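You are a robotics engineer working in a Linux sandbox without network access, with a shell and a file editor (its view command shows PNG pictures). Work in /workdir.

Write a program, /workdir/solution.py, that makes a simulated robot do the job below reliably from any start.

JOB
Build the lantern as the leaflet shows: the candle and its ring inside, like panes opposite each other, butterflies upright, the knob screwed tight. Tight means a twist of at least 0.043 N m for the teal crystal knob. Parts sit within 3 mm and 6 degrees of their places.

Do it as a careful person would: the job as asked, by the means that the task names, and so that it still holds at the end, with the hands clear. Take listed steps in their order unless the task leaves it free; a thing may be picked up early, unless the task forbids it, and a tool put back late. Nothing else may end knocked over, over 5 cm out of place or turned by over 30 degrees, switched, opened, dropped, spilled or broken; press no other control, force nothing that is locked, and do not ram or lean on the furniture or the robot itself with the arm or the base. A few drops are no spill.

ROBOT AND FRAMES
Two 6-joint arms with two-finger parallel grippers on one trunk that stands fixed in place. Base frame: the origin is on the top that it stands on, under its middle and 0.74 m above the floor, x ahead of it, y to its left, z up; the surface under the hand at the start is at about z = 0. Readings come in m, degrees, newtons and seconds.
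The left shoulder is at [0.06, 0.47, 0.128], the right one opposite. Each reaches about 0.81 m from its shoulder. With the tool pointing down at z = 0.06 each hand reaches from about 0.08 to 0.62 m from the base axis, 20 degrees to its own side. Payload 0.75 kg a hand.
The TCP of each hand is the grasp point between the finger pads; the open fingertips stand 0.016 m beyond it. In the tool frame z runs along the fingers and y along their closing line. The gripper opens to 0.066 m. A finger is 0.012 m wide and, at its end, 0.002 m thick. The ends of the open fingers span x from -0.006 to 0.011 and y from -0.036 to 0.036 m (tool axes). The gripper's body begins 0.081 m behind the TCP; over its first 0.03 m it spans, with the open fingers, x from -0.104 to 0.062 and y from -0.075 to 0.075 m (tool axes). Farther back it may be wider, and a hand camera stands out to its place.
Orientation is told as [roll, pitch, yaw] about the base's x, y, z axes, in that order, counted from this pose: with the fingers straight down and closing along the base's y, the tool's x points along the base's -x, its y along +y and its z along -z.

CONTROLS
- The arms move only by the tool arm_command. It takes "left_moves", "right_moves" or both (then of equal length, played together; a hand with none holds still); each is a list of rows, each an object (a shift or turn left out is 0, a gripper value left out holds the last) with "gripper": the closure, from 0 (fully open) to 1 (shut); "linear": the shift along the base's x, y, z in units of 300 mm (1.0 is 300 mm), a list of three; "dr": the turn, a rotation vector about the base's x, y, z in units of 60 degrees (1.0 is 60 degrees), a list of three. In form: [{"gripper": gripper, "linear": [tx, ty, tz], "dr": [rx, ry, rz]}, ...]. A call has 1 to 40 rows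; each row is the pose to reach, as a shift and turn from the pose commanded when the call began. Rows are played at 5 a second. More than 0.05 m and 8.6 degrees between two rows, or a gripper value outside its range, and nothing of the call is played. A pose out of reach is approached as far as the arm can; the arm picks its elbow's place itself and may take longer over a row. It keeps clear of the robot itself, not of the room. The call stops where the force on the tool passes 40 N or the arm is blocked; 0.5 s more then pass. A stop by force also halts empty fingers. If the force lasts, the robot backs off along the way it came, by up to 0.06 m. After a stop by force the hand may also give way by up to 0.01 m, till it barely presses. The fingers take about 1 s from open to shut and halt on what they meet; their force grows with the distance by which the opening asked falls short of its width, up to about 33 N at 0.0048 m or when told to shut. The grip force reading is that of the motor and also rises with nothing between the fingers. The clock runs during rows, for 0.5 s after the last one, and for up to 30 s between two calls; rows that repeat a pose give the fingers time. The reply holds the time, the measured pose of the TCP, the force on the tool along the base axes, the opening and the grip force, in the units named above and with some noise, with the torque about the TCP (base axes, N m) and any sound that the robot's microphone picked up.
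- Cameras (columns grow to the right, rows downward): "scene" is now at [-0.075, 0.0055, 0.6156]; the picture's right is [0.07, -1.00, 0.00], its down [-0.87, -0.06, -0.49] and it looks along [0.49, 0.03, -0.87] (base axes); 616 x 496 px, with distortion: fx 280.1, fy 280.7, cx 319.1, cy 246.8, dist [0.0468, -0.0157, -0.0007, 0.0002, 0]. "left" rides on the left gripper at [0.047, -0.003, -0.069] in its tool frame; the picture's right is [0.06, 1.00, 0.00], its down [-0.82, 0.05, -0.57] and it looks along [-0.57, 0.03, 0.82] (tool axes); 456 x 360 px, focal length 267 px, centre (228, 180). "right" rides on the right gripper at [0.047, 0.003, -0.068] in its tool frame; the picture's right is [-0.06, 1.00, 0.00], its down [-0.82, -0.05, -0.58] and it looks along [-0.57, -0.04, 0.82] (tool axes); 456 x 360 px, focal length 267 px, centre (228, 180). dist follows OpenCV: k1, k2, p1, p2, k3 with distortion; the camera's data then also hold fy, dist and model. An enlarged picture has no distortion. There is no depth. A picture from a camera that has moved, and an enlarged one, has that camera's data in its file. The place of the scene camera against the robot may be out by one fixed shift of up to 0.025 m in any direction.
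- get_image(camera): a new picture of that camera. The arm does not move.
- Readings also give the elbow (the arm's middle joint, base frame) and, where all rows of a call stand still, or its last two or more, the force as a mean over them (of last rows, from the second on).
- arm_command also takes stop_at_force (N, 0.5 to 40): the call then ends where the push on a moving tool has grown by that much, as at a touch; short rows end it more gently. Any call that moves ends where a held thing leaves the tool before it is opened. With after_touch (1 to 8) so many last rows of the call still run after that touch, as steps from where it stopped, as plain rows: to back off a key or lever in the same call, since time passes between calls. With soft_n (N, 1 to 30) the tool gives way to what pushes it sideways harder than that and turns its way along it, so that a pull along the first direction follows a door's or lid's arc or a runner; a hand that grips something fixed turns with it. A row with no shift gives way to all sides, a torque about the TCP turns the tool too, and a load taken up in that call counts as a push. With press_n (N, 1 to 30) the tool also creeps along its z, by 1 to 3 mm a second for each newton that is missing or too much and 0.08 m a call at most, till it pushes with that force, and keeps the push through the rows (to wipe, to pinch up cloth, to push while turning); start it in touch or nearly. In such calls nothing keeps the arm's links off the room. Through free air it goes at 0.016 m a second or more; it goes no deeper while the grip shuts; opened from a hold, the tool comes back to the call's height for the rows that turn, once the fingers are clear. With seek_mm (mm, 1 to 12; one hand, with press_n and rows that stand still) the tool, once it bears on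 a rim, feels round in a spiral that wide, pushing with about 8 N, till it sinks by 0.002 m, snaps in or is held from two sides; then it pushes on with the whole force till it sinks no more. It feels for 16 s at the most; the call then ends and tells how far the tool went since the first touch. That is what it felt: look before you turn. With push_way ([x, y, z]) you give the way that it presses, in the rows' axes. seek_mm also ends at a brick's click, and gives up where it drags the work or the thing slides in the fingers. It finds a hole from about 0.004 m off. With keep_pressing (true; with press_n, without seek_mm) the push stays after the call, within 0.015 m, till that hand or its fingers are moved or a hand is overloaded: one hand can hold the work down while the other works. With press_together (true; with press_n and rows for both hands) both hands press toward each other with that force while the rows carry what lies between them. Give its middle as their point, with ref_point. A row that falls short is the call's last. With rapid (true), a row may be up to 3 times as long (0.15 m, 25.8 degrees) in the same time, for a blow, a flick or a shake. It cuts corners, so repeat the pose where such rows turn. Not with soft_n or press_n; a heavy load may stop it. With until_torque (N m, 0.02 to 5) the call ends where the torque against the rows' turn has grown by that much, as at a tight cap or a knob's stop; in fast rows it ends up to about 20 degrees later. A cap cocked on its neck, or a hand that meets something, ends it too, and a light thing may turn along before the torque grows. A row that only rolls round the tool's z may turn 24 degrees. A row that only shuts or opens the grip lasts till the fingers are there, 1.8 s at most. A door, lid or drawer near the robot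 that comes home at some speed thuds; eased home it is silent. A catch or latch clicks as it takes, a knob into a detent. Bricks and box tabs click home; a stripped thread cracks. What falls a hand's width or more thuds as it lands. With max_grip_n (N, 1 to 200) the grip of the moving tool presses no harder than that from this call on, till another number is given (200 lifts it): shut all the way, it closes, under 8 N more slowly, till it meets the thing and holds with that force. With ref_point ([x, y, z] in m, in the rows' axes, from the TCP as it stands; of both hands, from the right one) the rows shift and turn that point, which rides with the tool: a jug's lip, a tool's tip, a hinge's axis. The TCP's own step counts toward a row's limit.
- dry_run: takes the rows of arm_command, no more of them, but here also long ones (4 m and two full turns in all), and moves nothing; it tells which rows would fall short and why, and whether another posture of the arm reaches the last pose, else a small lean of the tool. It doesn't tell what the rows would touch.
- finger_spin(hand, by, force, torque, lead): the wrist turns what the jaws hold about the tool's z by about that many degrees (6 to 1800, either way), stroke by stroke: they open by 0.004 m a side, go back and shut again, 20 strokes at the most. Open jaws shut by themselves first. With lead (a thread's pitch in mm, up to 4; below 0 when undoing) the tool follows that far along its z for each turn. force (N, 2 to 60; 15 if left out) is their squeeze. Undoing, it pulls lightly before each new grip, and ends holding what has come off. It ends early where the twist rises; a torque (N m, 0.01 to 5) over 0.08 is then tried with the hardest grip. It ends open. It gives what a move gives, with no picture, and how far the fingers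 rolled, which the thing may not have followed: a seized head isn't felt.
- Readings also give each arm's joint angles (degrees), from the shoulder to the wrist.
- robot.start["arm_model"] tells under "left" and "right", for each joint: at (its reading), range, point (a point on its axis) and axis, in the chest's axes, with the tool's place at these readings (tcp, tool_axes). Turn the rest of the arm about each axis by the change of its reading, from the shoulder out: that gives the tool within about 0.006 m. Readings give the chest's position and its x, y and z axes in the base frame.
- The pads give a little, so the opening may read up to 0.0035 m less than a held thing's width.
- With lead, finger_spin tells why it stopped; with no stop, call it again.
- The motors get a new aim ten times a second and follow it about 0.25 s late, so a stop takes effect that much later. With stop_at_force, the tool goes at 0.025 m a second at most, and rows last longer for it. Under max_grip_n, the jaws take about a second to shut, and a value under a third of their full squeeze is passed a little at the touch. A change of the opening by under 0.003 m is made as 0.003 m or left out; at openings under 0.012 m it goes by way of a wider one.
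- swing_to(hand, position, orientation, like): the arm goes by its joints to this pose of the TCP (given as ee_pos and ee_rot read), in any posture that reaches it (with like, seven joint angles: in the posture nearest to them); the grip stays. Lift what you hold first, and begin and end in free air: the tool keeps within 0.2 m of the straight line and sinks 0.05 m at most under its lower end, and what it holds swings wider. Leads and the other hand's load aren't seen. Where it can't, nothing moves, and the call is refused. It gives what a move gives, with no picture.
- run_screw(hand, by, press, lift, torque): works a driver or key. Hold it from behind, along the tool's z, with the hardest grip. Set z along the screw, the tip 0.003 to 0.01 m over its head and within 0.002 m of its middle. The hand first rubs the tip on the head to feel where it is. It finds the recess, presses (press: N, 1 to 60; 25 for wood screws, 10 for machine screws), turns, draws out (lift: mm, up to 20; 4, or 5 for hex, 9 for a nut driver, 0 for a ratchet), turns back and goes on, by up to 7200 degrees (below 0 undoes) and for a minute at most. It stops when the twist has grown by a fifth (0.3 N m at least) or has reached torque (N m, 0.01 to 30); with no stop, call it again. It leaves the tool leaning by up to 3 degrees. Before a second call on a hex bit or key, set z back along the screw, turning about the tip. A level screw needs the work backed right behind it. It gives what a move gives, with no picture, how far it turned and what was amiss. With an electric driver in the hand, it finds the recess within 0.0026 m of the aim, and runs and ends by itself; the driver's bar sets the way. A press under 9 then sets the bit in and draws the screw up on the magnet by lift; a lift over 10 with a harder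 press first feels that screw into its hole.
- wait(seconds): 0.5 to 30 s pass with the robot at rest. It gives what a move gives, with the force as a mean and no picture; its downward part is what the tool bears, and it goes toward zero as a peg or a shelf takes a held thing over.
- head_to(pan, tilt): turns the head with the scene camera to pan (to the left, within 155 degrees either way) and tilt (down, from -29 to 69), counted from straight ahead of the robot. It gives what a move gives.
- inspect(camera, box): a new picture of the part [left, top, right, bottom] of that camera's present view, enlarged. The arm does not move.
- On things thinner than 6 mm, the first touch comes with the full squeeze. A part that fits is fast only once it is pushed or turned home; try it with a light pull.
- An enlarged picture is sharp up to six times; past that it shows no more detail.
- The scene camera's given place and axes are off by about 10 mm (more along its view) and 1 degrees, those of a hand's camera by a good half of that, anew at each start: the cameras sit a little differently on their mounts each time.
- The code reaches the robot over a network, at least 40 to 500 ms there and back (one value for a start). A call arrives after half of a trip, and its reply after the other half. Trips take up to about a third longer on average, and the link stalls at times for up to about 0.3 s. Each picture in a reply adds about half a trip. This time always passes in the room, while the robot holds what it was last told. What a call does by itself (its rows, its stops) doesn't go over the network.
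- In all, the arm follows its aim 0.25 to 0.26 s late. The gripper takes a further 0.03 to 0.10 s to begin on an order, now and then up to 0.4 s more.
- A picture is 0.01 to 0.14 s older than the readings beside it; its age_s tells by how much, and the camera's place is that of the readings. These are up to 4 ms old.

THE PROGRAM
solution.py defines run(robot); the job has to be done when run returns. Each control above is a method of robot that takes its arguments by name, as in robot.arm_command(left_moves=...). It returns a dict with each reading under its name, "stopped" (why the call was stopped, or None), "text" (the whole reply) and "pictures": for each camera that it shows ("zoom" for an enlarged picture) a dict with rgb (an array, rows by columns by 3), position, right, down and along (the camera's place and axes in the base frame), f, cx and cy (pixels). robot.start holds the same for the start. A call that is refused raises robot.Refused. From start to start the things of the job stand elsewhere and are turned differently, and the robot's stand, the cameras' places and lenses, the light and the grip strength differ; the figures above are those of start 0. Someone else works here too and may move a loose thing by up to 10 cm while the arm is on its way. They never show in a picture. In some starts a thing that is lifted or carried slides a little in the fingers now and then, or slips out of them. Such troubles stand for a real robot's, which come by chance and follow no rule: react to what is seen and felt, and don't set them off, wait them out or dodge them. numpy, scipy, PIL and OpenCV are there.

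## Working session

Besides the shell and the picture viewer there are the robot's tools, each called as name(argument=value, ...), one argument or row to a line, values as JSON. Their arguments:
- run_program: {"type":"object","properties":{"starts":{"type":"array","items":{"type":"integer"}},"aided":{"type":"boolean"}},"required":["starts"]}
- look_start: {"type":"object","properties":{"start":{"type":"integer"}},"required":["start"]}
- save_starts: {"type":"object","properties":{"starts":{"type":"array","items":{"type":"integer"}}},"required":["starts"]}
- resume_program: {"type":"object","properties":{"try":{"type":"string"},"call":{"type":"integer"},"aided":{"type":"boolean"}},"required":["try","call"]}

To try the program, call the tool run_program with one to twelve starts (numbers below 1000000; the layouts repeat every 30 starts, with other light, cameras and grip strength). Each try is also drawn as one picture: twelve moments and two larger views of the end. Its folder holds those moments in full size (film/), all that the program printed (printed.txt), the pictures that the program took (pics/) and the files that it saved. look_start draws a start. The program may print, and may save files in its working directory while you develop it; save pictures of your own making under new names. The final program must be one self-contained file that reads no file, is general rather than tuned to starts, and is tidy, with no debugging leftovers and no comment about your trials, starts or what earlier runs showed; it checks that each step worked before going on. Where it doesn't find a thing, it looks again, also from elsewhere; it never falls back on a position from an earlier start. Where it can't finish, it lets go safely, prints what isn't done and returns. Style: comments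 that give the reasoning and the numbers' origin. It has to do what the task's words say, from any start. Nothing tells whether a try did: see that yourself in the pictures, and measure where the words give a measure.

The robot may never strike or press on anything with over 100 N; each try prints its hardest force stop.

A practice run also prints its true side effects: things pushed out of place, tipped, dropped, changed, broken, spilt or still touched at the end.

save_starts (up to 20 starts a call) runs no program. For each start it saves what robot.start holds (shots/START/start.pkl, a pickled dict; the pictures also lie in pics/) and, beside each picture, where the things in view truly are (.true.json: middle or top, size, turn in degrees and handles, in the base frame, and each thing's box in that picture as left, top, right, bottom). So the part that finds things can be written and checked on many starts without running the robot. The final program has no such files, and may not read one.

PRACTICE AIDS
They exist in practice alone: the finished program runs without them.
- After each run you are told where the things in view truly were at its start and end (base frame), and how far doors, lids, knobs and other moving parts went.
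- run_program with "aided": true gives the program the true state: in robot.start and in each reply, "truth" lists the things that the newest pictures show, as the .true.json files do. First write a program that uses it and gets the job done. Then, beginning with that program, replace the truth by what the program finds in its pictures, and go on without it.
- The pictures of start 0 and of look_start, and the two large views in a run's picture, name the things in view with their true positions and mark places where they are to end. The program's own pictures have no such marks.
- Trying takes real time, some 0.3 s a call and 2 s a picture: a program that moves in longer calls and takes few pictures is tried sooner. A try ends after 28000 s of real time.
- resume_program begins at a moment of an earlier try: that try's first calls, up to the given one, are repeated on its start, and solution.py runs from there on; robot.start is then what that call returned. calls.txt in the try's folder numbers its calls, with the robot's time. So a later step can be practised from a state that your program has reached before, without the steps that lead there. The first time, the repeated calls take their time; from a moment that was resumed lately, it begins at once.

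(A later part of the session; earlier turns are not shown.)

```bash
cd /workdir && cat src/a_geom.py src/b_shapes.py src/c_vision.py
```

```text
"""Builds the butterfly lantern in the leaflet's order: base, candle, ring, posts, panes, roof, knob.

The parts fit within about 1.5 mm, while the arms' readings are off by ten times that. So the arms
first calibrate themselves on pictures of the lantern's base. Things are then found by matching the
edges of their known shapes in the hand cameras' pictures, and each part is measured again in the
hand, by the other hand's camera, before and while it goes in.

Lengths are in metres and angles in radians; a pose is a 4 x 4 matrix in the base frame.
"""
import collections
import contextlib
import functools
import heapq
import itertools

import cv2
import numpy as np
from scipy.optimize import least_squares
from scipy.spatial import ConvexHull
from scipy.spatial.transform import Rotation

MM = 0.001
DEG = np.pi / 180
X, Y, Z = 0, 1, 2
UP = np.array([0.0, 0.0, 1.0])


class Trouble(Exception):
    """A step did not go as planned; the caller looks again and tries anew."""


class NoWay(Trouble):
    """No plan was found, so nothing has moved."""


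# ---------------------------------------------------------------------------------------- poses

def shift(x=0.0, y=0.0, z=0.0):
    pose = np.eye(4)
    pose[:3, 3] = x, y, z
    return pose


def turn(axis, angle):
    i, j = (axis + 1) % 3, (axis + 2) % 3
    pose = np.eye(4)
    pose[i, i] = pose[j, j] = np.cos(angle)
    pose[j, i] = np.sin(angle)
    pose[i, j] = -pose[j, i]
    return pose


def motion(six):
    """The pose given by a shift and a rotation vector."""
    pose = shift(*six[:3])
    pose[:3, :3] = cv2.Rodrigues(np.array(six[3:], float))[0]
    return pose


def inverse(pose):
    result = shift(*(-pose[:3, 3] @ pose[:3, :3]))
    result[:3, :3] = pose[:3, :3].T
    return result


def apply(pose, points):
    return np.asarray(points) @ pose[:3, :3].T + pose[:3, 3]


def raised(pose, height):
    return shift(z=height) @ pose


def heading(pose):
    return np.arctan2(pose[Y, X], pose[X, X])


def unit(vector):
    return vector / np.linalg.norm(vector)


def angle_between(a, b):
    return np.arctan2(np.linalg.norm(np.cross(a, b)), np.dot(a, b))


def difference(start, end):
    """The shift and the rotation vector, in base axes, that lead from one pose to another."""
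    rotation = Rotation.from_matrix(end[:3, :3] @ start[:3, :3].T)
    return np.r_[end[:3, 3] - start[:3, 3], rotation.as_rotvec()]


def apart(start, end):
    """The distance and the angle between two poses."""
    return np.linalg.norm(difference(start, end).reshape(2, 3), axis=1)


def straight(start, end, length, angle=7 * DEG):
    """Evenly spaced poses after start up to end, at most that length and angle apart."""
    count = int(max(apart(start, end) / (length, angle))) + 1
    origin, whole = shift(*start[:3, 3]), difference(start, end)
    return [origin @ motion(whole * k / count) @ inverse(origin) @ start for k in range(1, count + 1)]


def pointing(yaw, tilt):
    """The tool's attitude: fingers down, leaning by tilt so that they point towards yaw."""
    return turn(Z, yaw) @ turn(Y, np.pi - tilt)


# --------------------------------------------------------------------------------------- solids

def points_along(a, b, spacing):
    count = int(np.linalg.norm(b - a) / spacing) + 1
    return a + (np.arange(count)[:, None] + 0.5) / count * (b - a)


class Solid:
    """A convex body, as points along its edges and the planes of its faces (outside is positive)."""

    def __init__(self, points, planes, corners=(), edges=()):
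        self.points, self.planes, self.corners, self.edges = points, planes, corners, edges
        self.low, self.high = points.min(0), points.max(0)

    def at(self, pose):
        return Solid(apply(pose, self.points), self.planes @ inverse(pose))

    def distance(self, points):
        """How far outside the points are at least."""
        return (self.planes[:, :3] @ points.T + self.planes[:, 3:]).max(0)

    def entry(self, eye, rays):
        """The multiple of each ray at which it enters the body; infinite where it misses."""
        rate = self.planes[:, :3] @ rays.T + 1e-12
        at = -(self.planes[:, :3] @ eye + self.planes[:, 3])[:, None] / rate
        first = np.where(rate < 0, at, -np.inf).max(0)
        last = np.where(rate > 0, at, np.inf).min(0)
        return np.where((first < last) & (first > 0), first, np.inf)


def hull(*outlines, spacing=8 * MM):
    """The solid that just encloses the outlines; its edges hold both ends and both faces' normals."""
    corners = np.vstack(outlines)
    shell = ConvexHull(corners)
    edges = []
    for face, neighbours in enumerate(shell.neighbors):
        for k, other in enumerate(neighbours):
            normals = shell.equations[[face, other], :3]
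            if other > face and normals[0] @ normals[1] < 0.9999:
                edges.append((*corners[np.delete(shell.simplices[face], k)], *normals))
    points = np.vstack([corners] + [points_along(a, b, spacing) for a, b, _, _ in edges])
    return Solid(points, np.unique(shell.equations.round(7), axis=0), corners, edges)


def oblong(length, width, z, x=0, y=0):
    """A level rectangle, given in mm."""
    signs = (1, 1), (-1, 1), (-1, -1), (1, -1)
    return np.array([(x + i * length / 2, y + j * width / 2, z) for i, j in signs]) * MM


def square(width, z, x=0, y=0):
    return oblong(width, width, z, x, y)


def circle(width, z, sides=32):
    """A level regular polygon, given in mm across its flats."""
    angles = (np.arange(sides) + 0.5) * 2 * np.pi / sides
    radius = width / 2 / np.cos(np.pi / sides)
    return np.c_[radius * np.cos(angles), radius * np.sin(angles), np.full(sides, z)] * MM


def block(length, width, low, high, x=0, y=0, **options):
    return hull(oblong(length, width, low, x, y), oblong(length, width, high, x, y), **options)


def rod(width, low, high, sides=32, **options):
    return hull(circle(width, low, sides), circle(width, high, sides), **options)


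def gap(these, those, enough=30 * MM):
    """The clearance between two groups of solids, up to `enough`; negative where they overlap."""
    if not these or not those:
        return enough
    low, high = np.array([b.low for b in those]), np.array([b.high for b in those])
    for a in these:
        boxes_apart = np.maximum(low - a.high, a.low - high).max(1)
        for k in np.flatnonzero(boxes_apart < enough):
            b = those[k]
            enough = min(enough, max(boxes_apart[k], min(a.distance(b.points).min(), b.distance(a.points).min())))
    return enough


# ------------------------------------------------------------------------------------- the kit

class Shape:
    """What a kind of thing looks like. Its origin is the middle of its foot, its z its upright axis.

    marks are outlines on its faces (holes, rims, prints), anticlockwise from outside. Edges lower than
    seen_above are too ragged or too shaded to go by. folds is how many turns about z leave it
    unchanged. colour is a test that the pixels of the swatch points pass.
    """

    def __init__(self, name, solids, marks=(), seen_above=-1.0, folds=4, spacing=4 * MM, colour=None, swatch=None):
        self.name, self.solids, self.marks, self.folds = name, solids, marks, folds
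        self.seen_above, self.spacing, self.colour, self.swatch = seen_above, spacing, colour, swatch
        self.height = max(solid.high[Z] for solid in solids)
        self.radius = max(np.linalg.norm(solid.points - self.middle(), axis=1).max() for solid in solids)
        edges = [edge for solid in solids for edge in solid.edges if np.linalg.norm(edge[1] - edge[0]) > 1.2 * MM]
        for mark in marks:
            facing = unit(np.cross(mark, np.roll(mark, -1, 0)).sum(0))
            edges += [(a, b, facing, facing) for a, b in zip(mark, np.roll(mark, -1, 0))]
        samples = np.array([(point, unit(b - a), one, other) for a, b, one, other in edges
                            for point in points_along(a, b, spacing) if point[Z] > seen_above])
        self.points, self.tangents, self.normals = samples[:, 0], samples[:, 1], samples[:, 2:]
        # Facets that meet at under 15 degrees stand for a round face, which shows only its contour.
        agreement = (self.normals[:, 0] * self.normals[:, 1]).sum(1)
        self.smooth = (agreement > np.cos(15 * DEG)) & (agreement < 0.9999)

    def middle(self, pose=np.eye(4)):
        return apply(pose, (0, 0, self.height / 2))

    def at(self, pose):
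        return [solid.at(pose) for solid in self.solids]

    def twins(self, pose):
        """All the poses in which it is just as in this one."""
        return [pose @ turn(Z, 2 * np.pi * k / self.folds) for k in range(self.folds)]

    def edges(self, pose, eye):
        """The edge points that show from the eye, and the edges' directions there."""
        eye = apply(inverse(pose), eye)
        front = np.einsum('ijk,ik->ij', self.normals, eye - self.points) > 0
        shown = np.flatnonzero(front.any(1) & ~(self.smooth & front.all(1)))
        if len(self.solids) > 1:
            for solid in self.solids:
                shown = shown[solid.entry(eye, self.points[shown] - eye) > 0.995]
        return apply(pose, self.points[shown]), self.tangents[shown] @ pose[:3, :3].T


def assembly(carrier, parts):
    """One shape for a carrier and the parts on it, which are given with their poses in its axes."""
    solids = [hull(apply(pose, solid.corners)) for shape, pose in parts for solid in shape.solids]
    marks = [apply(pose, mark) for shape, pose in parts for mark in shape.marks]
    return Shape(carrier.name, [*carrier.solids, *solids], [*carrier.marks, *marks], carrier.seen_above, 1,
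                 carrier.spacing)


def teal(rgb):
    """Red is a third of green and blue in the teal glass, nine tenths in the green board."""
    return rgb[..., 0] + 10.0 < 0.7 * rgb[..., 1:].min(-1)


def pale(rgb):
    """Blue is nine tenths of red in the cream wax, two thirds in wood."""
    return rgb.min(-1) > np.maximum(0.78 * rgb.max(-1), 105)


def lying(shape, axis_height, axis=Y):
    """The pose of a shape on its side, with its middle over the origin."""
    return shift(z=axis_height * MM) @ turn(axis, np.pi / 2) @ shift(z=-shape.height / 2)


# Sizes in mm, measured on close-up pictures of the kit. 24 folds stand for a round thing.
CORNERS = [(x, y) for x in (44, -44) for y in (44, -44)]
SLOTS = -72, -24, 24, 72
BASE = Shape('base', [block(114, 114, 0, 20), rod(48, 20, 26)],
             [square(10.5, 20, x, y) for x, y in CORNERS] + [circle(42, 26)], seen_above=19.5 * MM)
CANDLE = Shape('candle', [rod(38, 0, 52), hull(circle(3.5, 56), circle(9, 62), circle(1, 73))], folds=24,
               spacing=2 * MM, colour=pale, swatch=circle(20, 46, 8))
RING = Shape('ring', [rod(48, 0, 12)], [circle(40, 12)], seen_above=11.5 * MM, folds=24)
POST = Shape('post', [block(9.3, 9.3, 0, 13), block(16, 16, 13, 120),
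                      hull(square(6.3, 120), square(6.3, 124), square(2, 129.5))],
             [square(4, 120, x, y) for x in (6, -6) for y in (6, -6)])
PANE = Shape('teal pane', [block(78, 3, 0, 104)], folds=2,
             swatch=np.mgrid[-30:31:10, :1, 86:99:6].reshape(3, -1).T * MM)
WING = MM * np.array([(x, -1.6, z) for x, z in (
    (28.3, 74.7), (22, 74.8), (14, 71.6), (8.3, 67.2), (1.2, 58.8), (1, 43.8), (6, 37.7), (13, 39.2), (15.5, 36.1),
    (18.6, 37.6), (18.7, 40.2), (15.9, 43.1), (16.7, 48), (15.2, 52.3), (21.2, 55), (23.5, 57.8), (25.2, 64),
    (25.5, 70.2))])
BUTTERFLY = Shape('butterfly pane', PANE.solids, [wing * (face, face, 1) for face in (1, -1)
                                                  for wing in (WING, WING[::-1] * (-1, 1, 1))], folds=2)
ROOF = Shape('roof', [block(114, 114, 0, 6), hull(square(75, 6), square(32, 25)), block(32, 32, 25, 39.5),
                      rod(5.5, 39.5, 50, sides=4)], [square(7.6, 6, x, y) for x, y in CORNERS], seen_above=5.5 * MM)
KNOB = Shape('knob', [rod(20, 0, 12), hull(circle(14, 12, 8), circle(27, 18.5, 8), circle(27, 28.5, 8),
                                           circle(14, 34, 8))], folds=8, colour=teal, swatch=circle(10, 25, 8))
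POST_RACK = Shape('post rack', [block(190, 50, 0, 22)], [square(11, 22, x) for x in SLOTS], 21.5 * MM, folds=2)
PANE_RACK = Shape('pane rack', [block(190, 100, 0, 24)], [oblong(4, 80, 24, x) for x in SLOTS], 23.5 * MM, folds=2)
BOARD = Shape('board', [block(320, 640, 0, 8, spacing=20 * MM)], seen_above=7.5 * MM, folds=1, spacing=10 * MM)
BOARD_TOP = 8 * MM

# The ways in which each thing can rest on a level top, the likelier first.
UPRIGHT = np.eye(4)
ATTITUDES = {BASE: [UPRIGHT], CANDLE: [UPRIGHT, lying(CANDLE, 19)], RING: [UPRIGHT], POST: [lying(POST, 8)],
             PANE: [lying(PANE, 1.5, X)], BUTTERFLY: [lying(PANE, 1.5, X)], ROOF: [UPRIGHT],
             KNOB: [lying(KNOB, 13.5), UPRIGHT], POST_RACK: [UPRIGHT], PANE_RACK: [UPRIGHT]}


# --------------------------------------------------------------------------------------- vision

DIRECTIONS = 8  # edge directions told apart in a coarse search


def read_camera(picture):
    camera = shift(*picture['position'])
    axes = np.transpose([picture[axis] for axis in ('right', 'down', 'along')])
    camera[:3, :3] = Rotation.from_matrix(axes).as_matrix()
    return camera


class View:
    """A hand camera's picture, with that arm's joints and the solids of both arms at that moment."""

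    def __init__(self, picture, arm, arms):
        self.rgb, self.f = picture['rgb'], picture['f']
        self.centre = np.array([picture['cx'], picture['cy']]) - 0.5  # pixel k spans k to k + 1
        self.size = np.array(self.rgb.shape[1::-1])
        self.arm, self.arms = arm, arms
        self.joints = arm.backward(read_camera(picture) @ inverse(arm.mount))
        self.camera = arm.camera_on(arm.tool_at(self.joints))
        # A root lifts the edges of dark things; the blur calms the grain.
        self.image = cv2.GaussianBlur(16 * np.sqrt(self.rgb.astype(np.float32) + 16), (0, 0), 0.9)
        self.slope_x, self.slope_y = (cv2.Sobel(self.image, -1, *order, scale=1 / 8) for order in ((1, 0), (0, 1)))
        self.slope = np.sqrt((self.slope_x ** 2 + self.slope_y ** 2).mean(2))
        # The flattest third of a picture shows only grain; an edge stands well above that.
        self.faint = 0.5 + 2.5 * np.percentile(self.slope, 33)
        self.free = None

    @property
    def eye(self):
        return self.camera[:3, 3]

    def project(self, points):
        """Pixels and depths of points."""
        local = (points - self.eye) @ self.camera[:3, :3]
        depth = np.maximum(local[..., Z], 1 * MM)
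        return self.centre + self.f * local[..., :2] / depth[..., None], depth

    def hide(self, solids):
        """Notes how far each pixel sees before it meets an arm or one of these solids."""
        free = np.full(self.size[::-1] // 2, 9, np.float32)
        for solid in self.arms + solids:
            pixels = self.project(solid.points)[0] / 2
            (left, top), (right, bottom) = np.clip([pixels.min(0), pixels.max(0) + 1], 0, self.size // 2).astype(int)
            grid = np.mgrid[top:bottom, left:right][::-1].reshape(2, -1).T
            rays = np.c_[(2 * grid + 0.5 - self.centre) / self.f, np.ones(len(grid))] @ self.camera[:3, :3].T
            patch = free[top:bottom, left:right]
            np.minimum(patch, solid.entry(self.eye, rays).reshape(patch.shape), out=patch)
        free[[0, -1]] = free[:, [0, -1]] = 0
        self.free = cv2.erode(free, np.ones((3, 3))).repeat(2, 0).repeat(2, 1)

    def index(self, pixels):
        """Flat indices of pixels; those outside the picture go to its border, which sees nothing."""
        whole = np.clip(pixels + 0.5, 0, self.size - 1).astype(np.int32)
        return whole[..., Y] * self.size[X] + whole[..., X]

    def sees(self, points):
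        pixels, depth = self.project(points)
        return self.free.ravel()[self.index(pixels)] > depth - 8 * MM

    def colours(self, points):
        """The colours at those of the points that are in view."""
        return self.rgb.reshape(-1, 3)[self.index(self.project(points[self.sees(points)])[0])]

    def edge_maps(self, slack):
        """For each direction, how surely an edge runs within slack pixels, less what clutter gives."""
        doubled = np.arctan2(2 * (self.slope_x * self.slope_y).sum(2), (self.slope_x ** 2 - self.slope_y ** 2).sum(2))
        rows, columns = np.indices(doubled.shape, np.float32)
        across, down = np.cos(doubled / 2), np.sin(doubled / 2)
        sure = self.slope ** 2 / (self.slope ** 2 + np.float32(self.faint) ** 2 * 2)
        for side in (1, -1):
            sure *= self.slope >= cv2.remap(self.slope, columns + side * across, rows + side * down, cv2.INTER_LINEAR)
        disc = cv2.getStructuringElement(cv2.MORPH_ELLIPSE, (2 * slack + 1,) * 2)
        maps = []
        for k in range(DIRECTIONS):
            aligned = ((1 + np.cos(doubled - np.float32(2 * np.pi * k / DIRECTIONS))) / 2) ** 4
            near = cv2.GaussianBlur(cv2.dilate(sure * aligned, disc), (0, 0), slack / 2)
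            maps.append(near - 0.6 * cv2.blur(near, (12 * slack + 1,) * 2))
        return np.array(maps).reshape(DIRECTIONS, -1)

    def outline(self, points, tangents):
        """Pixels, depths and the unit normals in the picture of edge points."""
        pixels, depth = self.project(points)
        run = self.project(points + 0.1 * MM * tangents)[0] - pixels
        return pixels, depth, np.c_[-run[:, Y], run[:, X]] / (np.linalg.norm(run, axis=1, keepdims=True) + 1e-9)

    def nearest_edges(self, pixels, normals, reach):
        """How far along each normal the likeliest edge lies, and how sure it is (0 to 1)."""
        steps = np.arange(-2 * reach, 2 * reach + 0.1, 0.5)
        spots = (pixels[:, None] + normals[:, None] * steps[:, None]).astype(np.float32)
        slope_x, slope_y = (cv2.remap(slope, spots, None, cv2.INTER_CUBIC) for slope in (self.slope_x, self.slope_y))
        nx, ny = normals.T[:, :, None, None]
        across = np.sqrt(((slope_x * nx + slope_y * ny) ** 2).mean(2))
        along = np.sqrt(((slope_x * ny - slope_y * nx) ** 2).mean(2))[:, 1:-1]
        before, here, after = across[:, :-2], across[:, 1:-1], across[:, 2:]
        strength = np.maximum(here - along, 0) * (here > before) * (here >= after)
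        best = np.arange(len(pixels)), (np.sqrt(strength) * np.exp(-0.5 * (steps[1:-1] / reach) ** 2)).argmax(1)
        vertex = (after - before)[best] / (2 * np.maximum((2 * here - before - after)[best], 1e-6))
        sure = strength[best] ** 2 / (strength[best] ** 2 + (self.faint / 2) ** 2)
        return steps[1:-1][best[1]] + 0.5 * np.clip(vertex, -1, 1), sure


def scan(shape, poses, shifts, view, slack):
    """Scores each pose, moved by each of the shifts, by how much of its outline lies near edges."""
    middles = np.array([shape.middle(pose) for pose in poses])
    centres, distances = view.project(middles)
    maps = view.edge_maps(int(np.clip(slack * view.f / np.median(distances) + 0.5, 1, 6)))
    scores = []
    for pose, middle, centre, distance in zip(poses, middles, centres, distances):
        points, tangents = shape.edges(pose, view.eye)
        few = slice(None, None, len(points) // 70 + 1)
        pixels, depth, normals = view.outline(points[few], tangents[few])
        direction = np.round(np.arctan2(normals[:, Y], normals[:, X]) / np.pi * DIRECTIONS).astype(int)
        # A short shift of the thing moves each point's picture in inverse proportion to its depth.
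        moves = view.project(middle + shifts)[0] - centre
        index = view.index(pixels + moves[:, None] * (distance / depth)[:, None])
        seen = view.free.ravel()[index] > depth - 8 * MM
        # The added count keeps a pose that hardly shows from winning by chance.
        scores.append((maps[direction % DIRECTIONS, index] * seen).sum(1) / (seen.sum(1) + 20))
    return np.array(scores)


def fit(shape, pose, views, frame, spread, reach=2 * MM):
    """Draws a pose onto the edges in the views. Returns it with the share of its outline that is met.

    spread is how far the pose may be expected to shift along, and turn about, the frame's axes.
    """
    def posed(change):
        return frame @ motion(change * spread) @ inverse(frame) @ pose

    change = np.zeros(6)
    for width in (reach, reach, reach / 2, 0.5 * MM, 0.5 * MM):
        current = posed(change)
        nudges = [posed(change + nudge) @ inverse(current) for nudge in 0.01 * np.eye(6)]
        found = []
        for view in views:
            points, tangents = shape.edges(current, view.eye)
            shown = view.sees(points)
            if shown.sum() < 8:
                continue
            pixels, depth, normals = view.outline(points[shown], tangents[shown])
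            scale = view.f / np.median(depth)
            offsets, sure = view.nearest_edges(pixels, normals, max(width * scale, 1.2))
            rates = [((view.project(apply(nudge, points[shown]))[0] - pixels) * normals).sum(1) / 0.01
                     for nudge in nudges]
            # An edge is placed to a third of a pixel, and the shapes are true to a quarter of a mm.
            found.append(np.c_[np.c_[np.transpose(rates), offsets] / np.hypot(0.35, width / 2 * scale), sure])
        if not found:
            return pose, 0.0
        found = np.vstack(found)
        rates, offsets, sure = found[:, :6], found[:, 6], found[:, 7]
        step = np.zeros(6)
        for _ in range(6):
            # Neighbouring points err alike, so four of them count as one; outliers fade (Cauchy).
            weighted = rates.T * sure / 4 / (1 + (offsets - rates @ step) ** 2)
            step = np.linalg.solve(weighted @ rates + np.eye(6), weighted @ offsets - change)
        change = change + step
    met = sure * (np.abs(offsets - rates @ step) < 2.5)
    return posed(change), met.sum() / (len(met) + 8)


def grid(half, pitch, first=(1, 0, 0), second=(0, 1, 0)):
    """Shifts that cover a square, spanned by two directions."""
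    steps = np.arange(-round(half / pitch), round(half / pitch) + 1) * pitch
    return np.array(list(itertools.product(steps, steps))) @ np.array([first, second], float)
```

run_program(
  starts=[1,4,9,12,16,22,2,8,14,17,19,24],
  aided=true,
)

```text
start 1: the program ran to its end; ended at 2867 s after 1443 calls; force stops 0; side effects: none; picture: runs/034_start1/film.png
truly, at the start (base frame, m): lantern base middle [0.247, -0.047, 0.021], turned -43.0 degrees; cream votive candle middle [0.096, 0.1, 0.045], turned -79.0 degrees; gold candle ring middle [0.102, -0.108, 0.014], turned 4.0 degrees; lantern post middle [0.201, 0.09, 0.082], turned -90.0 degrees; butterfly pane middle [0.199, -0.19, 0.066], turned -90.0 degrees; lantern post middle [0.249, 0.09, 0.082], turned -90.0 degrees; teal pane middle [0.295, -0.19, 0.066], turned -90.0 degrees; lantern post middle [0.297, 0.09, 0.082], turned -90.0 degrees; butterfly pane middle [0.247, -0.19, 0.066], turned -90.0 degrees; lantern post middle [0.345, 0.09, 0.082], turned -90.0 degrees; teal pane middle [0.343, -0.19, 0.066], turned -90.0 degrees; lantern roof middle [0.247, 0.281, 0.033], turned -23.0 degrees; teal crystal knob middle [0.223, -0.278, 0.022], turned -45.0 degrees; leaflet middle [0.49, -0.035, 0.133], turned -90.0 degrees; post rack middle [0.273, 0.09, 0.019], turned -90.0 degrees; green project board middle [0.223, -0.035, 0.004], turned -90.0 degrees
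truly, at the end (base frame, m): lantern base middle [0.26, -0.042, 0.021], turned 13.0 degrees; lantern post middle [0.226, -0.095, 0.079], turned -77.0 degrees; lantern post middle [0.312, -0.076, 0.079], turned -168.0 degrees; lantern post middle [0.207, -0.009, 0.079], turned -166.0 degrees; butterfly pane middle [0.217, -0.052, 0.08], turned -77.0 degrees; lantern post middle [0.293, 0.011, 0.079], turned -167.0 degrees; teal pane middle [0.269, -0.085, 0.08], turned -167.0 degrees; lantern roof middle [0.259, -0.042, 0.159], turned 13.0 degrees; teal crystal knob middle [0.259, -0.042, 0.191], turned -76.0 degrees; pane rack middle [0.272, -0.191, 0.02], turned -90.0 degrees; post rack middle [0.272, 0.091, 0.019], turned -89.0 degrees; green project board middle [0.223, -0.034, 0.004], turned -90.0 degrees; leaflet middle [0.49, -0.035, 0.133], turned -90.0 degrees
Trying again, as the fingers missed the ring.
Trying again, as the ring is not where it should be.
Trying again, as the post does not go in.
Trying again, as the post does not go in.
Trying again, as the post does not go in.
Trying again, as the post does not go in.
Trying again, as the post does not go in.
Trying again, as the post does not go in.
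The lantern is built and its knob is tight.

start 4: the program ran to its end; ended at 1498 s after 777 calls; force stops 0; side effects: none; picture: runs/034_start4/film.png
truly, at the start (base frame, m): lantern base middle [0.287, -0.057, 0.021], turned -168.0 degrees; cream votive candle middle [0.001, 0.1, 0.037], turned 22.0 degrees; gold candle ring middle [0.104, -0.048, 0.014], turned -153.0 degrees; lantern post middle [0.201, 0.09, 0.082], turned -90.0 degrees; butterfly pane middle [0.199, -0.19, 0.066], turned -90.0 degrees; lantern post middle [0.249, 0.09, 0.082], turned -90.0 degrees; teal pane middle [0.295, -0.19, 0.066], turned -90.0 degrees; lantern post middle [0.297, 0.09, 0.082], turned -90.0 degrees; butterfly pane middle [0.247, -0.19, 0.066], turned -90.0 degrees; lantern post middle [0.345, 0.09, 0.082], turned -90.0 degrees; teal pane middle [0.343, -0.19, 0.066], turned -90.0 degrees; lantern roof middle [0.347, 0.27, 0.033], turned -128.0 degrees; teal crystal knob middle [0.231, -0.325, 0.022], turned -87.0 degrees; pane rack middle [0.273, -0.19, 0.02], turned -90.0 degrees; post rack middle [0.273, 0.09, 0.019], turned -90.0 degrees; green project board middle [0.223, -0.035, 0.004], turned -90.0 degrees
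truly, at the end (base frame, m): lantern base middle [0.263, -0.041, 0.021], turned -165.0 degrees; cream votive candle middle [0.263, -0.04, 0.064], turned 122.0 degrees; lantern post middle [0.206, -0.01, 0.079], turned -75.0 degrees; butterfly pane middle [0.216, -0.052, 0.079], turned -76.0 degrees; lantern post middle [0.322, -0.071, 0.08], turned -165.0 degrees; teal pane middle [0.253, 0.002, 0.08], turned -166.0 degrees; lantern post middle [0.227, -0.096, 0.08], turned -75.0 degrees; butterfly pane middle [0.31, -0.028, 0.079], turned -74.0 degrees; lantern post middle [0.298, 0.014, 0.079], turned -165.0 degrees; teal pane middle [0.276, -0.081, 0.082], turned -168.0 degrees; lantern roof middle [0.347, 0.27, 0.033], turned -128.0 degrees; teal crystal knob middle [0.231, -0.325, 0.022], turned -87.0 degrees; pane rack middle [0.273, -0.19, 0.02], turned -90.0 degrees; post rack middle [0.271, 0.094, 0.019], turned -90.0 degrees; green project board middle [0.223, -0.035, 0.004], turned -90.0 degrees; leaflet middle [0.49, -0.035, 0.133], turned -90.0 degrees
Trying again, as the roof is nowhere to be seen.
Trying again, as the roof is nowhere to be seen.
Trying again, as the roof is nowhere to be seen.
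Trying again, as the roof is nowhere to be seen.
Trying again, as the roof is nowhere to be seen.
Trying again, as the roof is nowhere to be seen.
Trying again, as the roof is nowhere to be seen.
Trying again, as the roof is nowhere to be seen.
Giving up, as the roof is nowhere to be seen. Not fitted: roof, knob. The knob is not tight.

start 9: the program ran to its end; ended at 1505 s after 678 calls; force stops 0; side effects: none; picture: runs/034_start9/film.png
truly, at the start (base frame, m): lantern base middle [0.286, -0.029, 0.021], turned 22.0 degrees; cream votive candle middle [0.119, 0.192, 0.045], turned 54.0 degrees; gold candle ring middle [0.124, -0.189, 0.014], turned -80.0 degrees; lantern post middle [0.201, 0.09, 0.082], turned -90.0 degrees; butterfly pane middle [0.199, -0.19, 0.066], turned -90.0 degrees; lantern post middle [0.249, 0.09, 0.082], turned -90.0 degrees; teal pane middle [0.295, -0.19, 0.066], turned -90.0 degrees; lantern post middle [0.297, 0.09, 0.082], turned -90.0 degrees; butterfly pane middle [0.247, -0.19, 0.066], turned -90.0 degrees; lantern post middle [0.345, 0.09, 0.082], turned -90.0 degrees; teal pane middle [0.343, -0.19, 0.066], turned -90.0 degrees; lantern roof middle [0.273, 0.207, 0.033], turned -90.0 degrees; teal crystal knob middle [0.256, -0.327, 0.022], turned -49.0 degrees; post rack middle [0.273, 0.09, 0.019], turned -90.0 degrees; leaflet middle [0.49, -0.035, 0.133], turned -90.0 degrees; pane rack middle [0.273, -0.19, 0.02], turned -90.0 degrees
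truly, at the end (base frame, m): lantern base middle [0.263, -0.036, 0.021], turned 97.0 degrees; lantern post middle [0.213, 0.002, 0.079], turned -82.0 degrees; butterfly pane middle [0.219, -0.043, 0.08], turned -82.0 degrees; lantern post middle [0.312, -0.074, 0.079], turned -172.0 degrees; teal pane middle [0.256, 0.007, 0.08], turned -172.0 degrees; lantern post middle [0.225, -0.086, 0.079], turned -82.0 degrees; lantern post middle [0.301, 0.013, 0.079], turned -172.0 degrees; teal pane middle [0.268, -0.08, 0.08], turned -172.0 degrees; lantern roof middle [0.263, -0.036, 0.159], turned -82.0 degrees; teal crystal knob middle [0.263, -0.036, 0.191], turned -36.0 degrees; pane rack middle [0.272, -0.19, 0.02], turned -90.0 degrees; post rack middle [0.272, 0.091, 0.019], turned -90.0 degrees; green project board middle [0.223, -0.035, 0.004], turned -90.0 degrees; leaflet middle [0.49, -0.035, 0.133], turned -90.0 degrees
The lantern is built and its knob is tight.

start 12: the program ran to its end; ended at 2293 s after 1296 calls; force stops 0; side effects: none; picture: runs/034_start12/film.png
truly, at the start (base frame, m): lantern base middle [0.247, -0.047, 0.021], turned 103.0 degrees; cream votive candle middle [0.014, 0.174, 0.019], turned 85.0 degrees; gold candle ring middle [0.124, -0.235, 0.014], turned 86.0 degrees; lantern post middle [0.199, 0.101, 0.082], turned -90.0 degrees; butterfly pane middle [0.197, -0.179, 0.066], turned -90.0 degrees; lantern post middle [0.247, 0.101, 0.082], turned -90.0 degrees; teal pane middle [0.293, -0.179, 0.066], turned -90.0 degrees; lantern post middle [0.295, 0.101, 0.082], turned -90.0 degrees; butterfly pane middle [0.245, -0.179, 0.066], turned -90.0 degrees; lantern post middle [0.343, 0.101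, 0.082], turned -90.0 degrees; teal pane middle [0.341, -0.179, 0.066], turned -90.0 degrees; lantern roof middle [0.239, 0.313, 0.032], turned -17.0 degrees; teal crystal knob middle [0.34, -0.297, 0.022], turned -84.0 degrees; post rack middle [0.271, 0.101, 0.019], turned -90.0 degrees; pane rack middle [0.271, -0.179, 0.02], turned -90.0 degrees; green project board middle [0.221, -0.024, 0.004], turned -90.0 degrees
truly, at the end (base frame, m): lantern base middle [0.267, -0.033, 0.021], turned 104.0 degrees; cream votive candle middle [0.267, -0.033, 0.064], turned -29.0 degrees; gold candle ring middle [0.266, -0.033, 0.04], turned -32.0 degrees; lantern post middle [0.213, -0.001, 0.079], turned -73.0 degrees; butterfly pane middle [0.225, -0.045, 0.08], turned -76.0 degrees; lantern post middle [0.32, -0.065, 0.079], turned -167.0 degrees; teal pane middle [0.292, -0.179, 0.066], turned -90.0 degrees; lantern post middle [0.235, -0.087, 0.079], turned -76.0 degrees; butterfly pane middle [0.31, -0.023, 0.08], turned -76.0 degrees; lantern post middle [0.298, 0.02, 0.079], turned -166.0 degrees; teal pane middle [0.34, -0.179, 0.066], turned -90.0 degrees; lantern roof middle [0.239, 0.313, 0.032], turned -17.0 degrees; teal crystal knob middle [0.34, -0.297, 0.022], turned -84.0 degrees; pane rack middle [0.271, -0.179, 0.02], turned -90.0 degrees; post rack middle [0.263, 0.106, 0.019], turned -90.0 degrees; leaflet middle [0.49, -0.035, 0.133], turned -90.0 degrees
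Trying again, as the left arm stopped in row 7 (left hand): the held thing left the tool; the commanded pose is now the measured one.
Trying again, as the fingers did not get round the ring.
Trying again, as the fingers did not get round the ring.
Trying again, as the teal pane does not go in.
Trying again, as the teal pane does not go in.
Trying again, as the teal pane does not go in.
Trying again, as the teal pane does not go in.
Trying again, as the teal pane does not go in.
Trying again, as the teal pane does not go in.
Trying again, as the teal pane does not go in.
Trying again, as the teal pane does not go in.
Giving up, as the teal pane does not go in. Not fitted: teal pane, teal pane, roof, knob. The knob is not tight.

start 16: the program ran to its end; ended at 2013 s after 919 calls; force stops 0; side effects: none; picture: runs/034_start16/film.png
truly, at the start (base frame, m): lantern base middle [0.356, -0.03, 0.021], turned -133.0 degrees; cream votive candle middle [0.22, 0.116, 0.045], turned 149.0 degrees; gold candle ring middle [0.219, -0.016, 0.014], turned 75.0 degrees; lantern post middle [0.301, 0.09, 0.082], turned -90.0 degrees; butterfly pane middle [0.299, -0.19, 0.066], turned -90.0 degrees; lantern post middle [0.349, 0.09, 0.082], turned -90.0 degrees; teal pane middle [0.395, -0.19, 0.066], turned -90.0 degrees; lantern post middle [0.397, 0.09, 0.082], turned -90.0 degrees; butterfly pane middle [0.347, -0.19, 0.066], turned -90.0 degrees; lantern post middle [0.445, 0.09, 0.082], turned -90.0 degrees; teal pane middle [0.443, -0.19, 0.066], turned -90.0 degrees; lantern roof middle [0.406, 0.267, 0.033], turned 62.0 degrees; teal crystal knob middle [0.461, -0.292, 0.022], turned -3.0 degrees; post rack middle [0.373, 0.09,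 0.019], turned -90.0 degrees; pane rack middle [0.373, -0.19, 0.02], turned -90.0 degrees; green project board middle [0.323, -0.035, 0.004], turned -90.0 degrees
truly, at the end (base frame, m): lantern base middle [0.269, -0.041, 0.021], turned -77.0 degrees; lantern post middle [0.322, -0.075, 0.079], turned -78.0 degrees; butterfly pane middle [0.313, -0.032, 0.08], turned -77.0 degrees; lantern post middle [0.303, 0.011, 0.079], turned -167.0 degrees; teal pane middle [0.278, -0.085, 0.08], turned -168.0 degrees; lantern post middle [0.216, -0.008, 0.079], turned -167.0 degrees; butterfly pane middle [0.226, -0.051, 0.08], turned -77.0 degrees; lantern post middle [0.236, -0.094, 0.079], turned -78.0 degrees; teal pane middle [0.259, 0.002, 0.08], turned -167.0 degrees; lantern roof middle [0.269, -0.041, 0.159], turned 103.0 degrees; teal crystal knob middle [0.269, -0.041, 0.191], turned -77.0 degrees; pane rack middle [0.37, -0.191, 0.02], turned -90.0 degrees; post rack middle [0.371, 0.091, 0.019], turned -90.0 degrees; green project board middle [0.322, -0.035, 0.004], turned -90.0 degrees
Trying again, as the candle is not where it should be.
Trying again, as the lantern is not where it was.
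Trying again, as the teal pane does not go in.
Trying again, as the fingers missed the knob.
Trying again, as the fingers missed the knob.
The lantern is built and its knob is tight.

start 22: the program ran to its end; ended at 1352 s after 650 calls; force stops 0; side effects: none; picture: runs/034_start22/film.png
truly, at the start (base frame, m): lantern base middle [0.323, -0.035, 0.021], turned -90.0 degrees; cream votive candle middle [0.231, 0.196, 0.045], turned -7.0 degrees; gold candle ring middle [0.217, 0.022, 0.014], turned 137.0 degrees; lantern post middle [0.301, 0.09, 0.082], turned -90.0 degrees; butterfly pane middle [0.299, -0.19, 0.066], turned -90.0 degrees; lantern post middle [0.349, 0.09, 0.082], turned -90.0 degrees; teal pane middle [0.395, -0.19, 0.066], turned -90.0 degrees; lantern post middle [0.397, 0.09, 0.082], turned -90.0 degrees; butterfly pane middle [0.347, -0.19, 0.066], turned -90.0 degrees; lantern post middle [0.445, 0.09, 0.082], turned -90.0 degrees; teal pane middle [0.443, -0.19, 0.066], turned -90.0 degrees; lantern roof middle [0.42, 0.203, 0.033], turned -90.0 degrees; teal crystal knob middle [0.306, -0.286, 0.022], turned -107.0 degrees; post rack middle [0.373, 0.09, 0.019], turned -90.0 degrees; green project board middle [0.323, -0.035, 0.004], turned -90.0 degrees; pane rack middle [0.373, -0.19, 0.02], turned -90.0 degrees
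truly, at the end (base frame, m): lantern base middle [0.266, -0.041, 0.021], turned -76.0 degrees; lantern post middle [0.319, -0.073, 0.079], turned -75.0 degrees; lantern post middle [0.298, 0.012, 0.079], turned -167.0 degrees; lantern post middle [0.212, -0.009, 0.079], turned -165.0 degrees; butterfly pane middle [0.223, -0.053, 0.08], turned -75.0 degrees; lantern post middle [0.234, -0.095, 0.079], turned -75.0 degrees; teal pane middle [0.277, -0.084, 0.08], turned -165.0 degrees; lantern roof middle [0.266, -0.041, 0.159], turned -75.0 degrees; teal crystal knob middle [0.266, -0.041, 0.191], turned -74.0 degrees; pane rack middle [0.371, -0.191, 0.02], turned -90.0 degrees; post rack middle [0.371, 0.091, 0.019], turned -90.0 degrees; green project board middle [0.323, -0.035, 0.004], turned -90.0 degrees
The lantern is built and its knob is tight.

start 2: the program ran to its end; ended at 1484 s after 672 calls; force stops 0; side effects: none; picture: runs/034_start2/film.png
truly, at the start (base frame, m): lantern base middle [0.245, -0.033, 0.021], turned 150.0 degrees; cream votive candle middle [0.077, 0.131, 0.045], turned -152.0 degrees; gold candle ring middle [0.108, -0.21, 0.014], turned 157.0 degrees; lantern post middle [0.201, 0.09, 0.082], turned -90.0 degrees; butterfly pane middle [0.199, -0.19, 0.066], turned -90.0 degrees; lantern post middle [0.249, 0.09, 0.082], turned -90.0 degrees; teal pane middle [0.295, -0.19, 0.066], turned -90.0 degrees; lantern post middle [0.297, 0.09, 0.082], turned -90.0 degrees; butterfly pane middle [0.247, -0.19, 0.066], turned -90.0 degrees; lantern post middle [0.345, 0.09, 0.082], turned -90.0 degrees; teal pane middle [0.343, -0.19, 0.066], turned -90.0 degrees; lantern roof middle [0.211, 0.247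, 0.033], turned 102.0 degrees; teal crystal knob middle [0.265, -0.287, 0.022], turned -62.0 degrees; leaflet middle [0.49, -0.035, 0.133], turned -90.0 degrees; post rack middle [0.273, 0.09, 0.019], turned -90.0 degrees; pane rack middle [0.273, -0.19, 0.02], turned -90.0 degrees
truly, at the end (base frame, m): lantern base middle [0.268, -0.038, 0.021], turned -166.0 degrees; lantern post middle [0.214, -0.005, 0.079], turned -76.0 degrees; teal pane middle [0.257, 0.005, 0.08], turned -166.0 degrees; lantern post middle [0.235, -0.091, 0.079], turned -76.0 degrees; butterfly pane middle [0.225, -0.049, 0.08], turned -76.0 degrees; lantern post middle [0.3, 0.015, 0.079], turned -167.0 degrees; teal pane middle [0.278, -0.081, 0.08], turned -166.0 degrees; lantern roof middle [0.267, -0.038, 0.159], turned 14.0 degrees; teal crystal knob middle [0.267, -0.038, 0.191], turned -76.0 degrees; pane rack middle [0.271, -0.191, 0.02], turned -90.0 degrees; post rack middle [0.272, 0.091, 0.019], turned -90.0 degrees; green project board middle [0.223, -0.035, 0.004], turned -90.0 degrees; leaflet middle [0.49, -0.035, 0.133], turned -90.0 degrees
The lantern is built and its knob is tight.

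start 8: the program ran to its end; ended at 3155 s after 1529 calls; force stops 0; side effects: none; picture: runs/034_start8/film.png
truly, at the start (base frame, m): lantern base middle [0.314, -0.042, 0.021], turned 136.0 degrees; cream votive candle middle [0.093, 0.05, 0.037], turned -55.0 degrees; gold candle ring middle [0.153, -0.194, 0.014], turned -153.0 degrees; lantern post middle [0.251, 0.09, 0.082], turned -90.0 degrees; butterfly pane middle [0.249, -0.19, 0.066], turned -90.0 degrees; lantern post middle [0.299, 0.09, 0.082], turned -90.0 degrees; teal pane middle [0.345, -0.19, 0.066], turned -90.0 degrees; lantern post middle [0.347, 0.09, 0.082], turned -90.0 degrees; butterfly pane middle [0.297, -0.19, 0.066], turned -90.0 degrees; lantern post middle [0.395, 0.09, 0.082], turned -90.0 degrees; teal pane middle [0.393, -0.19, 0.066], turned -90.0 degrees; lantern roof middle [0.348, 0.272, 0.033], turned 36.0 degrees; teal crystal knob middle [0.262, -0.304, 0.022], turned -104.0 degrees; post rack middle [0.323, 0.09, 0.019], turned -90.0 degrees; green project board middle [0.273, -0.035, 0.004], turned -90.0 degrees; leaflet middle [0.54, -0.035, 0.133], turned -90.0 degrees
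truly, at the end (base frame, m): lantern base middle [0.267, -0.042, 0.021], turned -165.0 degrees; cream votive candle middle [0.266, -0.043, 0.064], turned 23.0 degrees; gold candle ring middle [0.266, -0.043, 0.04], turned -104.0 degrees; lantern post middle [0.235, -0.096, 0.079], turned -75.0 degrees; butterfly pane middle [0.224, -0.055, 0.08], turned -75.0 degrees; lantern post middle [0.213, -0.011, 0.079], turned -167.0 degrees; teal pane middle [0.344, -0.19, 0.066], turned -90.0 degrees; lantern post middle [0.298, 0.011, 0.079], turned -166.0 degrees; butterfly pane middle [0.309, -0.032, 0.08], turned -75.0 degrees; lantern post middle [0.32, -0.074, 0.079], turned -75.0 degrees; teal pane middle [0.393, -0.19, 0.066], turned -90.0 degrees; lantern roof middle [0.348, 0.272, 0.033], turned 36.0 degrees; teal crystal knob middle [0.262, -0.304, 0.022], turned -104.0 degrees; pane rack middle [0.323, -0.191, 0.02], turned -90.0 degrees; post rack middle [0.323, 0.091, 0.019], turned -90.0 degrees; green project board middle [0.273, -0.035, 0.004], turned -90.0 degrees
Trying again, as the candle does not go in.
Trying again, as the candle does not go in.
Trying again, as the candle is not where it should be.
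Trying again, as the right arm stopped in row 6 (right hand): the held thing left the tool; the commanded pose is now the measured one.
Trying again, as the teal pane does not go in.
Trying again, as the teal pane does not go in.
Trying again, as the teal pane does not go in.
Trying again, as the teal pane does not go in.
Trying again, as the teal pane does not go in.
Trying again, as the teal pane does not go in.
Trying again, as the teal pane does not go in.
Trying again, as the teal pane does not go in.
Giving up, as the teal pane does not go in. Not fitted: teal pane, teal pane, roof, knob. The knob is not tight.

start 14: the program ran to its end; ended at 1372 s after 641 calls; force stops 0; side effects: none; picture: runs/034_start14/film.png
truly, at the start (base frame, m): lantern base middle [0.283, -0.01, 0.021], turned 84.0 degrees; cream votive candle middle [0.139, 0.172, 0.045], turned -116.0 degrees; gold candle ring middle [0.145, -0.071, 0.014], turned 81.0 degrees; lantern post middle [0.201, 0.09, 0.082], turned -90.0 degrees; butterfly pane middle [0.199, -0.19, 0.066], turned -90.0 degrees; lantern post middle [0.249, 0.09, 0.082], turned -90.0 degrees; teal pane middle [0.295, -0.19, 0.066], turned -90.0 degrees; lantern post middle [0.297, 0.09, 0.082], turned -90.0 degrees; butterfly pane middle [0.247, -0.19, 0.066], turned -90.0 degrees; lantern post middle [0.345, 0.09, 0.082], turned -90.0 degrees; teal pane middle [0.343, -0.19, 0.066], turned -90.0 degrees; lantern roof middle [0.259, 0.232, 0.033], turned 164.0 degrees; teal crystal knob middle [0.241, -0.348, 0.022], turned -168.0 degrees; post rack middle [0.273, 0.09, 0.019], turned -90.0 degrees; pane rack middle [0.273, -0.19, 0.02], turned -90.0 degrees; green project board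 middle [0.223, -0.035, 0.004], turned -90.0 degrees
truly, at the end (base frame, m): lantern base middle [0.269, -0.041, 0.021], turned 104.0 degrees; lantern post middle [0.216, -0.009, 0.079], turned -76.0 degrees; butterfly pane middle [0.226, -0.052, 0.08], turned -76.0 degrees; teal pane middle [0.258, 0.001, 0.08], turned -166.0 degrees; lantern post middle [0.237, -0.095, 0.079], turned -76.0 degrees; lantern post middle [0.302, 0.012, 0.079], turned -167.0 degrees; teal pane middle [0.28, -0.084, 0.08], turned -166.0 degrees; lantern roof middle [0.269, -0.041, 0.159], turned -166.0 degrees; teal crystal knob middle [0.269, -0.041, 0.191], turned -76.0 degrees; pane rack middle [0.272, -0.19, 0.02], turned -90.0 degrees; post rack middle [0.272, 0.09, 0.019], turned -90.0 degrees; leaflet middle [0.495, -0.046, 0.133], turned -91.0 degrees; green project board middle [0.223, -0.035, 0.004], turned -90.0 degrees
The lantern is built and its knob is tight.

start 17: the program ran to its end; ended at 1383 s after 606 calls; force stops 0; side effects: none; picture: runs/034_start17/film.png
truly, at the start (base frame, m): lantern base middle [0.293, -0.031, 0.021], turned 24.0 degrees; cream votive candle middle [0.115, 0.148, 0.045], turned -168.0 degrees; gold candle ring middle [0.119, -0.203, 0.014], turned 104.0 degrees; lantern post middle [0.201, 0.084, 0.082], turned -90.0 degrees; butterfly pane middle [0.199, -0.196, 0.066], turned -90.0 degrees; lantern post middle [0.249, 0.084, 0.082], turned -90.0 degrees; teal pane middle [0.295, -0.196, 0.066], turned -90.0 degrees; lantern post middle [0.297, 0.084, 0.082], turned -90.0 degrees; butterfly pane middle [0.247, -0.196, 0.066], turned -90.0 degrees; lantern post middle [0.345, 0.084, 0.082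], turned -90.0 degrees; teal pane middle [0.343, -0.196, 0.066], turned -90.0 degrees; lantern roof middle [0.25, 0.216, 0.033], turned -109.0 degrees; teal crystal knob middle [0.105, -0.293, 0.022], turned -151.0 degrees; post rack middle [0.273, 0.084, 0.019], turned -90.0 degrees; leaflet middle [0.502, -0.045, 0.133], turned -90.0 degrees; pane rack middle [0.272, -0.196, 0.02], turned -90.0 degrees
truly, at the end (base frame, m): lantern base middle [0.265, -0.036, 0.021], turned 15.0 degrees; lantern post middle [0.234, -0.09, 0.079], turned -165.0 degrees; butterfly pane middle [0.253, 0.007, 0.08], turned -165.0 degrees; lantern post middle [0.296, 0.018, 0.079], turned -165.0 degrees; butterfly pane middle [0.276, -0.078, 0.08], turned -165.0 degrees; lantern post middle [0.211, -0.005, 0.079], turned -75.0 degrees; teal pane middle [0.222, -0.048, 0.08], turned -75.0 degrees; lantern roof middle [0.264, -0.036, 0.159], turned -75.0 degrees; teal crystal knob middle [0.264, -0.036, 0.191], turned -165.0 degrees; pane rack middle [0.272, -0.197, 0.02], turned -90.0 degrees; post rack middle [0.272, 0.085, 0.019], turned -90.0 degrees; green project board middle [0.223, -0.041, 0.004], turned -90.0 degrees; leaflet middle [0.502, -0.045, 0.133], turned -90.0 degrees
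The lantern is built and its knob is tight.

start 19: the program ran to its end; ended at 1905 s after 850 calls; force stops 0; side effects: none; picture: runs/034_start19/film.png
truly, at the start (base frame, m): lantern base middle [0.237, -0.015, 0.021], turned 94.0 degrees; cream votive candle middle [0.115, 0.16, 0.045], turned -105.0 degrees; gold candle ring middle [0.096, 0.004, 0.014], turned -177.0 degrees; lantern post middle [0.201, 0.09, 0.082], turned -90.0 degrees; butterfly pane middle [0.199, -0.19, 0.066], turned -90.0 degrees; lantern post middle [0.249, 0.09, 0.082], turned -90.0 degrees; teal pane middle [0.295, -0.19, 0.066], turned -90.0 degrees; lantern post middle [0.297, 0.09, 0.082], turned -90.0 degrees; butterfly pane middle [0.247, -0.19, 0.066], turned -90.0 degrees; lantern post middle [0.345, 0.09, 0.082], turned -90.0 degrees; teal pane middle [0.343, -0.19, 0.066], turned -90.0 degrees; lantern roof middle [0.282, 0.249, 0.033], turned 82.0 degrees; teal crystal knob middle [0.278, -0.291, 0.022], turned 4.0 degrees; leaflet middle [0.49, -0.035, 0.133], turned -90.0 degrees; post rack middle [0.273, 0.09, 0.019], turned -90.0 degrees; pane rack middle [0.273, -0.19, 0.02], turned -90.0 degrees
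truly, at the end (base frame, m): lantern base middle [0.269, -0.043, 0.021], turned 105.0 degrees; cream votive candle middle [0.269, -0.043, 0.064], turned -142.0 degrees; gold candle ring middle [0.27, -0.042, 0.04], turned -41.0 degrees; lantern post middle [0.233, -0.098, 0.08], turned -75.0 degrees; butterfly pane middle [0.222, -0.055, 0.079], turned -76.0 degrees; lantern post middle [0.327, -0.073, 0.08], turned -165.0 degrees; teal pane middle [0.258, 0.0, 0.08], turned -165.0 degrees; lantern post middle [0.211, -0.012, 0.079], turned -165.0 degrees; butterfly pane middle [0.315, -0.03, 0.079], turned -74.0 degrees; lantern post middle [0.303, 0.012, 0.079], turned -165.0 degrees; teal pane middle [0.281, -0.083, 0.083], turned -168.0 degrees; lantern roof middle [0.282, 0.249, 0.033], turned 82.0 degrees; teal crystal knob middle [0.278, -0.29, 0.022], turned 4.0 degrees; pane rack middle [0.27, -0.191, 0.02], turned -90.0 degrees; post rack middle [0.273, 0.091, 0.019], turned -90.0 degrees; green project board middle [0.223, -0.035, 0.004], turned -90.0 degrees
Trying again, as the lantern is not where it was.
Trying again, as the base is nowhere to be seen.
Trying again, as the base is nowhere to be seen.
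Trying again, as the base is nowhere to be seen.
Trying again, as the base is nowhere to be seen.
Trying again, as the base is nowhere to be seen.
Trying again, as the base is nowhere to be seen.
Trying again, as the base is nowhere to be seen.
Giving up, as the base is nowhere to be seen. Not fitted: roof, knob. The knob is not tight.

start 24: the program ran to its end; ended at 1379 s after 661 calls; force stops 0; side effects: none; picture: runs/034_start24/film.png
truly, at the start (base frame, m): lantern base middle [0.264, -0.048, 0.021], turned 178.0 degrees; cream votive candle middle [0.175, 0.176, 0.045], turned -74.0 degrees; gold candle ring middle [0.101, -0.209, 0.014], turned -89.0 degrees; lantern post middle [0.201, 0.09, 0.082], turned -90.0 degrees; butterfly pane middle [0.199, -0.19, 0.066], turned -90.0 degrees; lantern post middle [0.249, 0.09, 0.082], turned -90.0 degrees; teal pane middle [0.295, -0.19, 0.066], turned -90.0 degrees; lantern post middle [0.297, 0.09, 0.082], turned -90.0 degrees; butterfly pane middle [0.247, -0.19, 0.066], turned -90.0 degrees; lantern post middle [0.345, 0.09, 0.082], turned -90.0 degrees; teal pane middle [0.343, -0.19, 0.066], turned -90.0 degrees; lantern roof middle [0.326, 0.293, 0.032], turned -133.0 degrees; teal crystal knob middle [0.267, -0.352, 0.022], turned 85.0 degrees; leaflet middle [0.49, -0.035, 0.133], turned -90.0 degrees; post rack middle [0.273, 0.09, 0.019], turned -90.0 degrees; green project board middle [0.223, -0.035, 0.004], turned -90.0 degrees
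truly, at the end (base frame, m): lantern base middle [0.267, -0.042, 0.021], turned -165.0 degrees; lantern post middle [0.214, -0.011, 0.079], turned -75.0 degrees; butterfly pane middle [0.225, -0.053, 0.08], turned -75.0 degrees; teal pane middle [0.256, 0.001, 0.08], turned -165.0 degrees; lantern post middle [0.237, -0.096, 0.079], turned -71.0 degrees; lantern post middle [0.299, 0.012, 0.079], turned -164.0 degrees; teal pane middle [0.28, -0.084, 0.08], turned -166.0 degrees; lantern roof middle [0.268, -0.042, 0.159], turned 105.0 degrees; teal crystal knob middle [0.267, -0.352, 0.022], turned 85.0 degrees; pane rack middle [0.273, -0.19, 0.02], turned -90.0 degrees; post rack middle [0.273, 0.091, 0.019], turned -90.0 degrees; leaflet middle [0.49, -0.035, 0.133], turned -90.0 degrees; green project board middle [0.223, -0.035, 0.004], turned -90.0 degrees
Trying again, as the fingers did not get round the knob.
Trying again, as the fingers did not get round the knob.
Trying again, as the fingers did not get round the knob.
Trying again, as the fingers did not get round the knob.
Trying again, as the fingers did not get round the knob.
Trying again, as the fingers did not get round the knob.
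Trying again, as the fingers did not get round the knob.
Trying again, as the fingers did not get round the knob.
Giving up, as the fingers did not get round the knob. Not fitted: knob. The knob is not tight.
```

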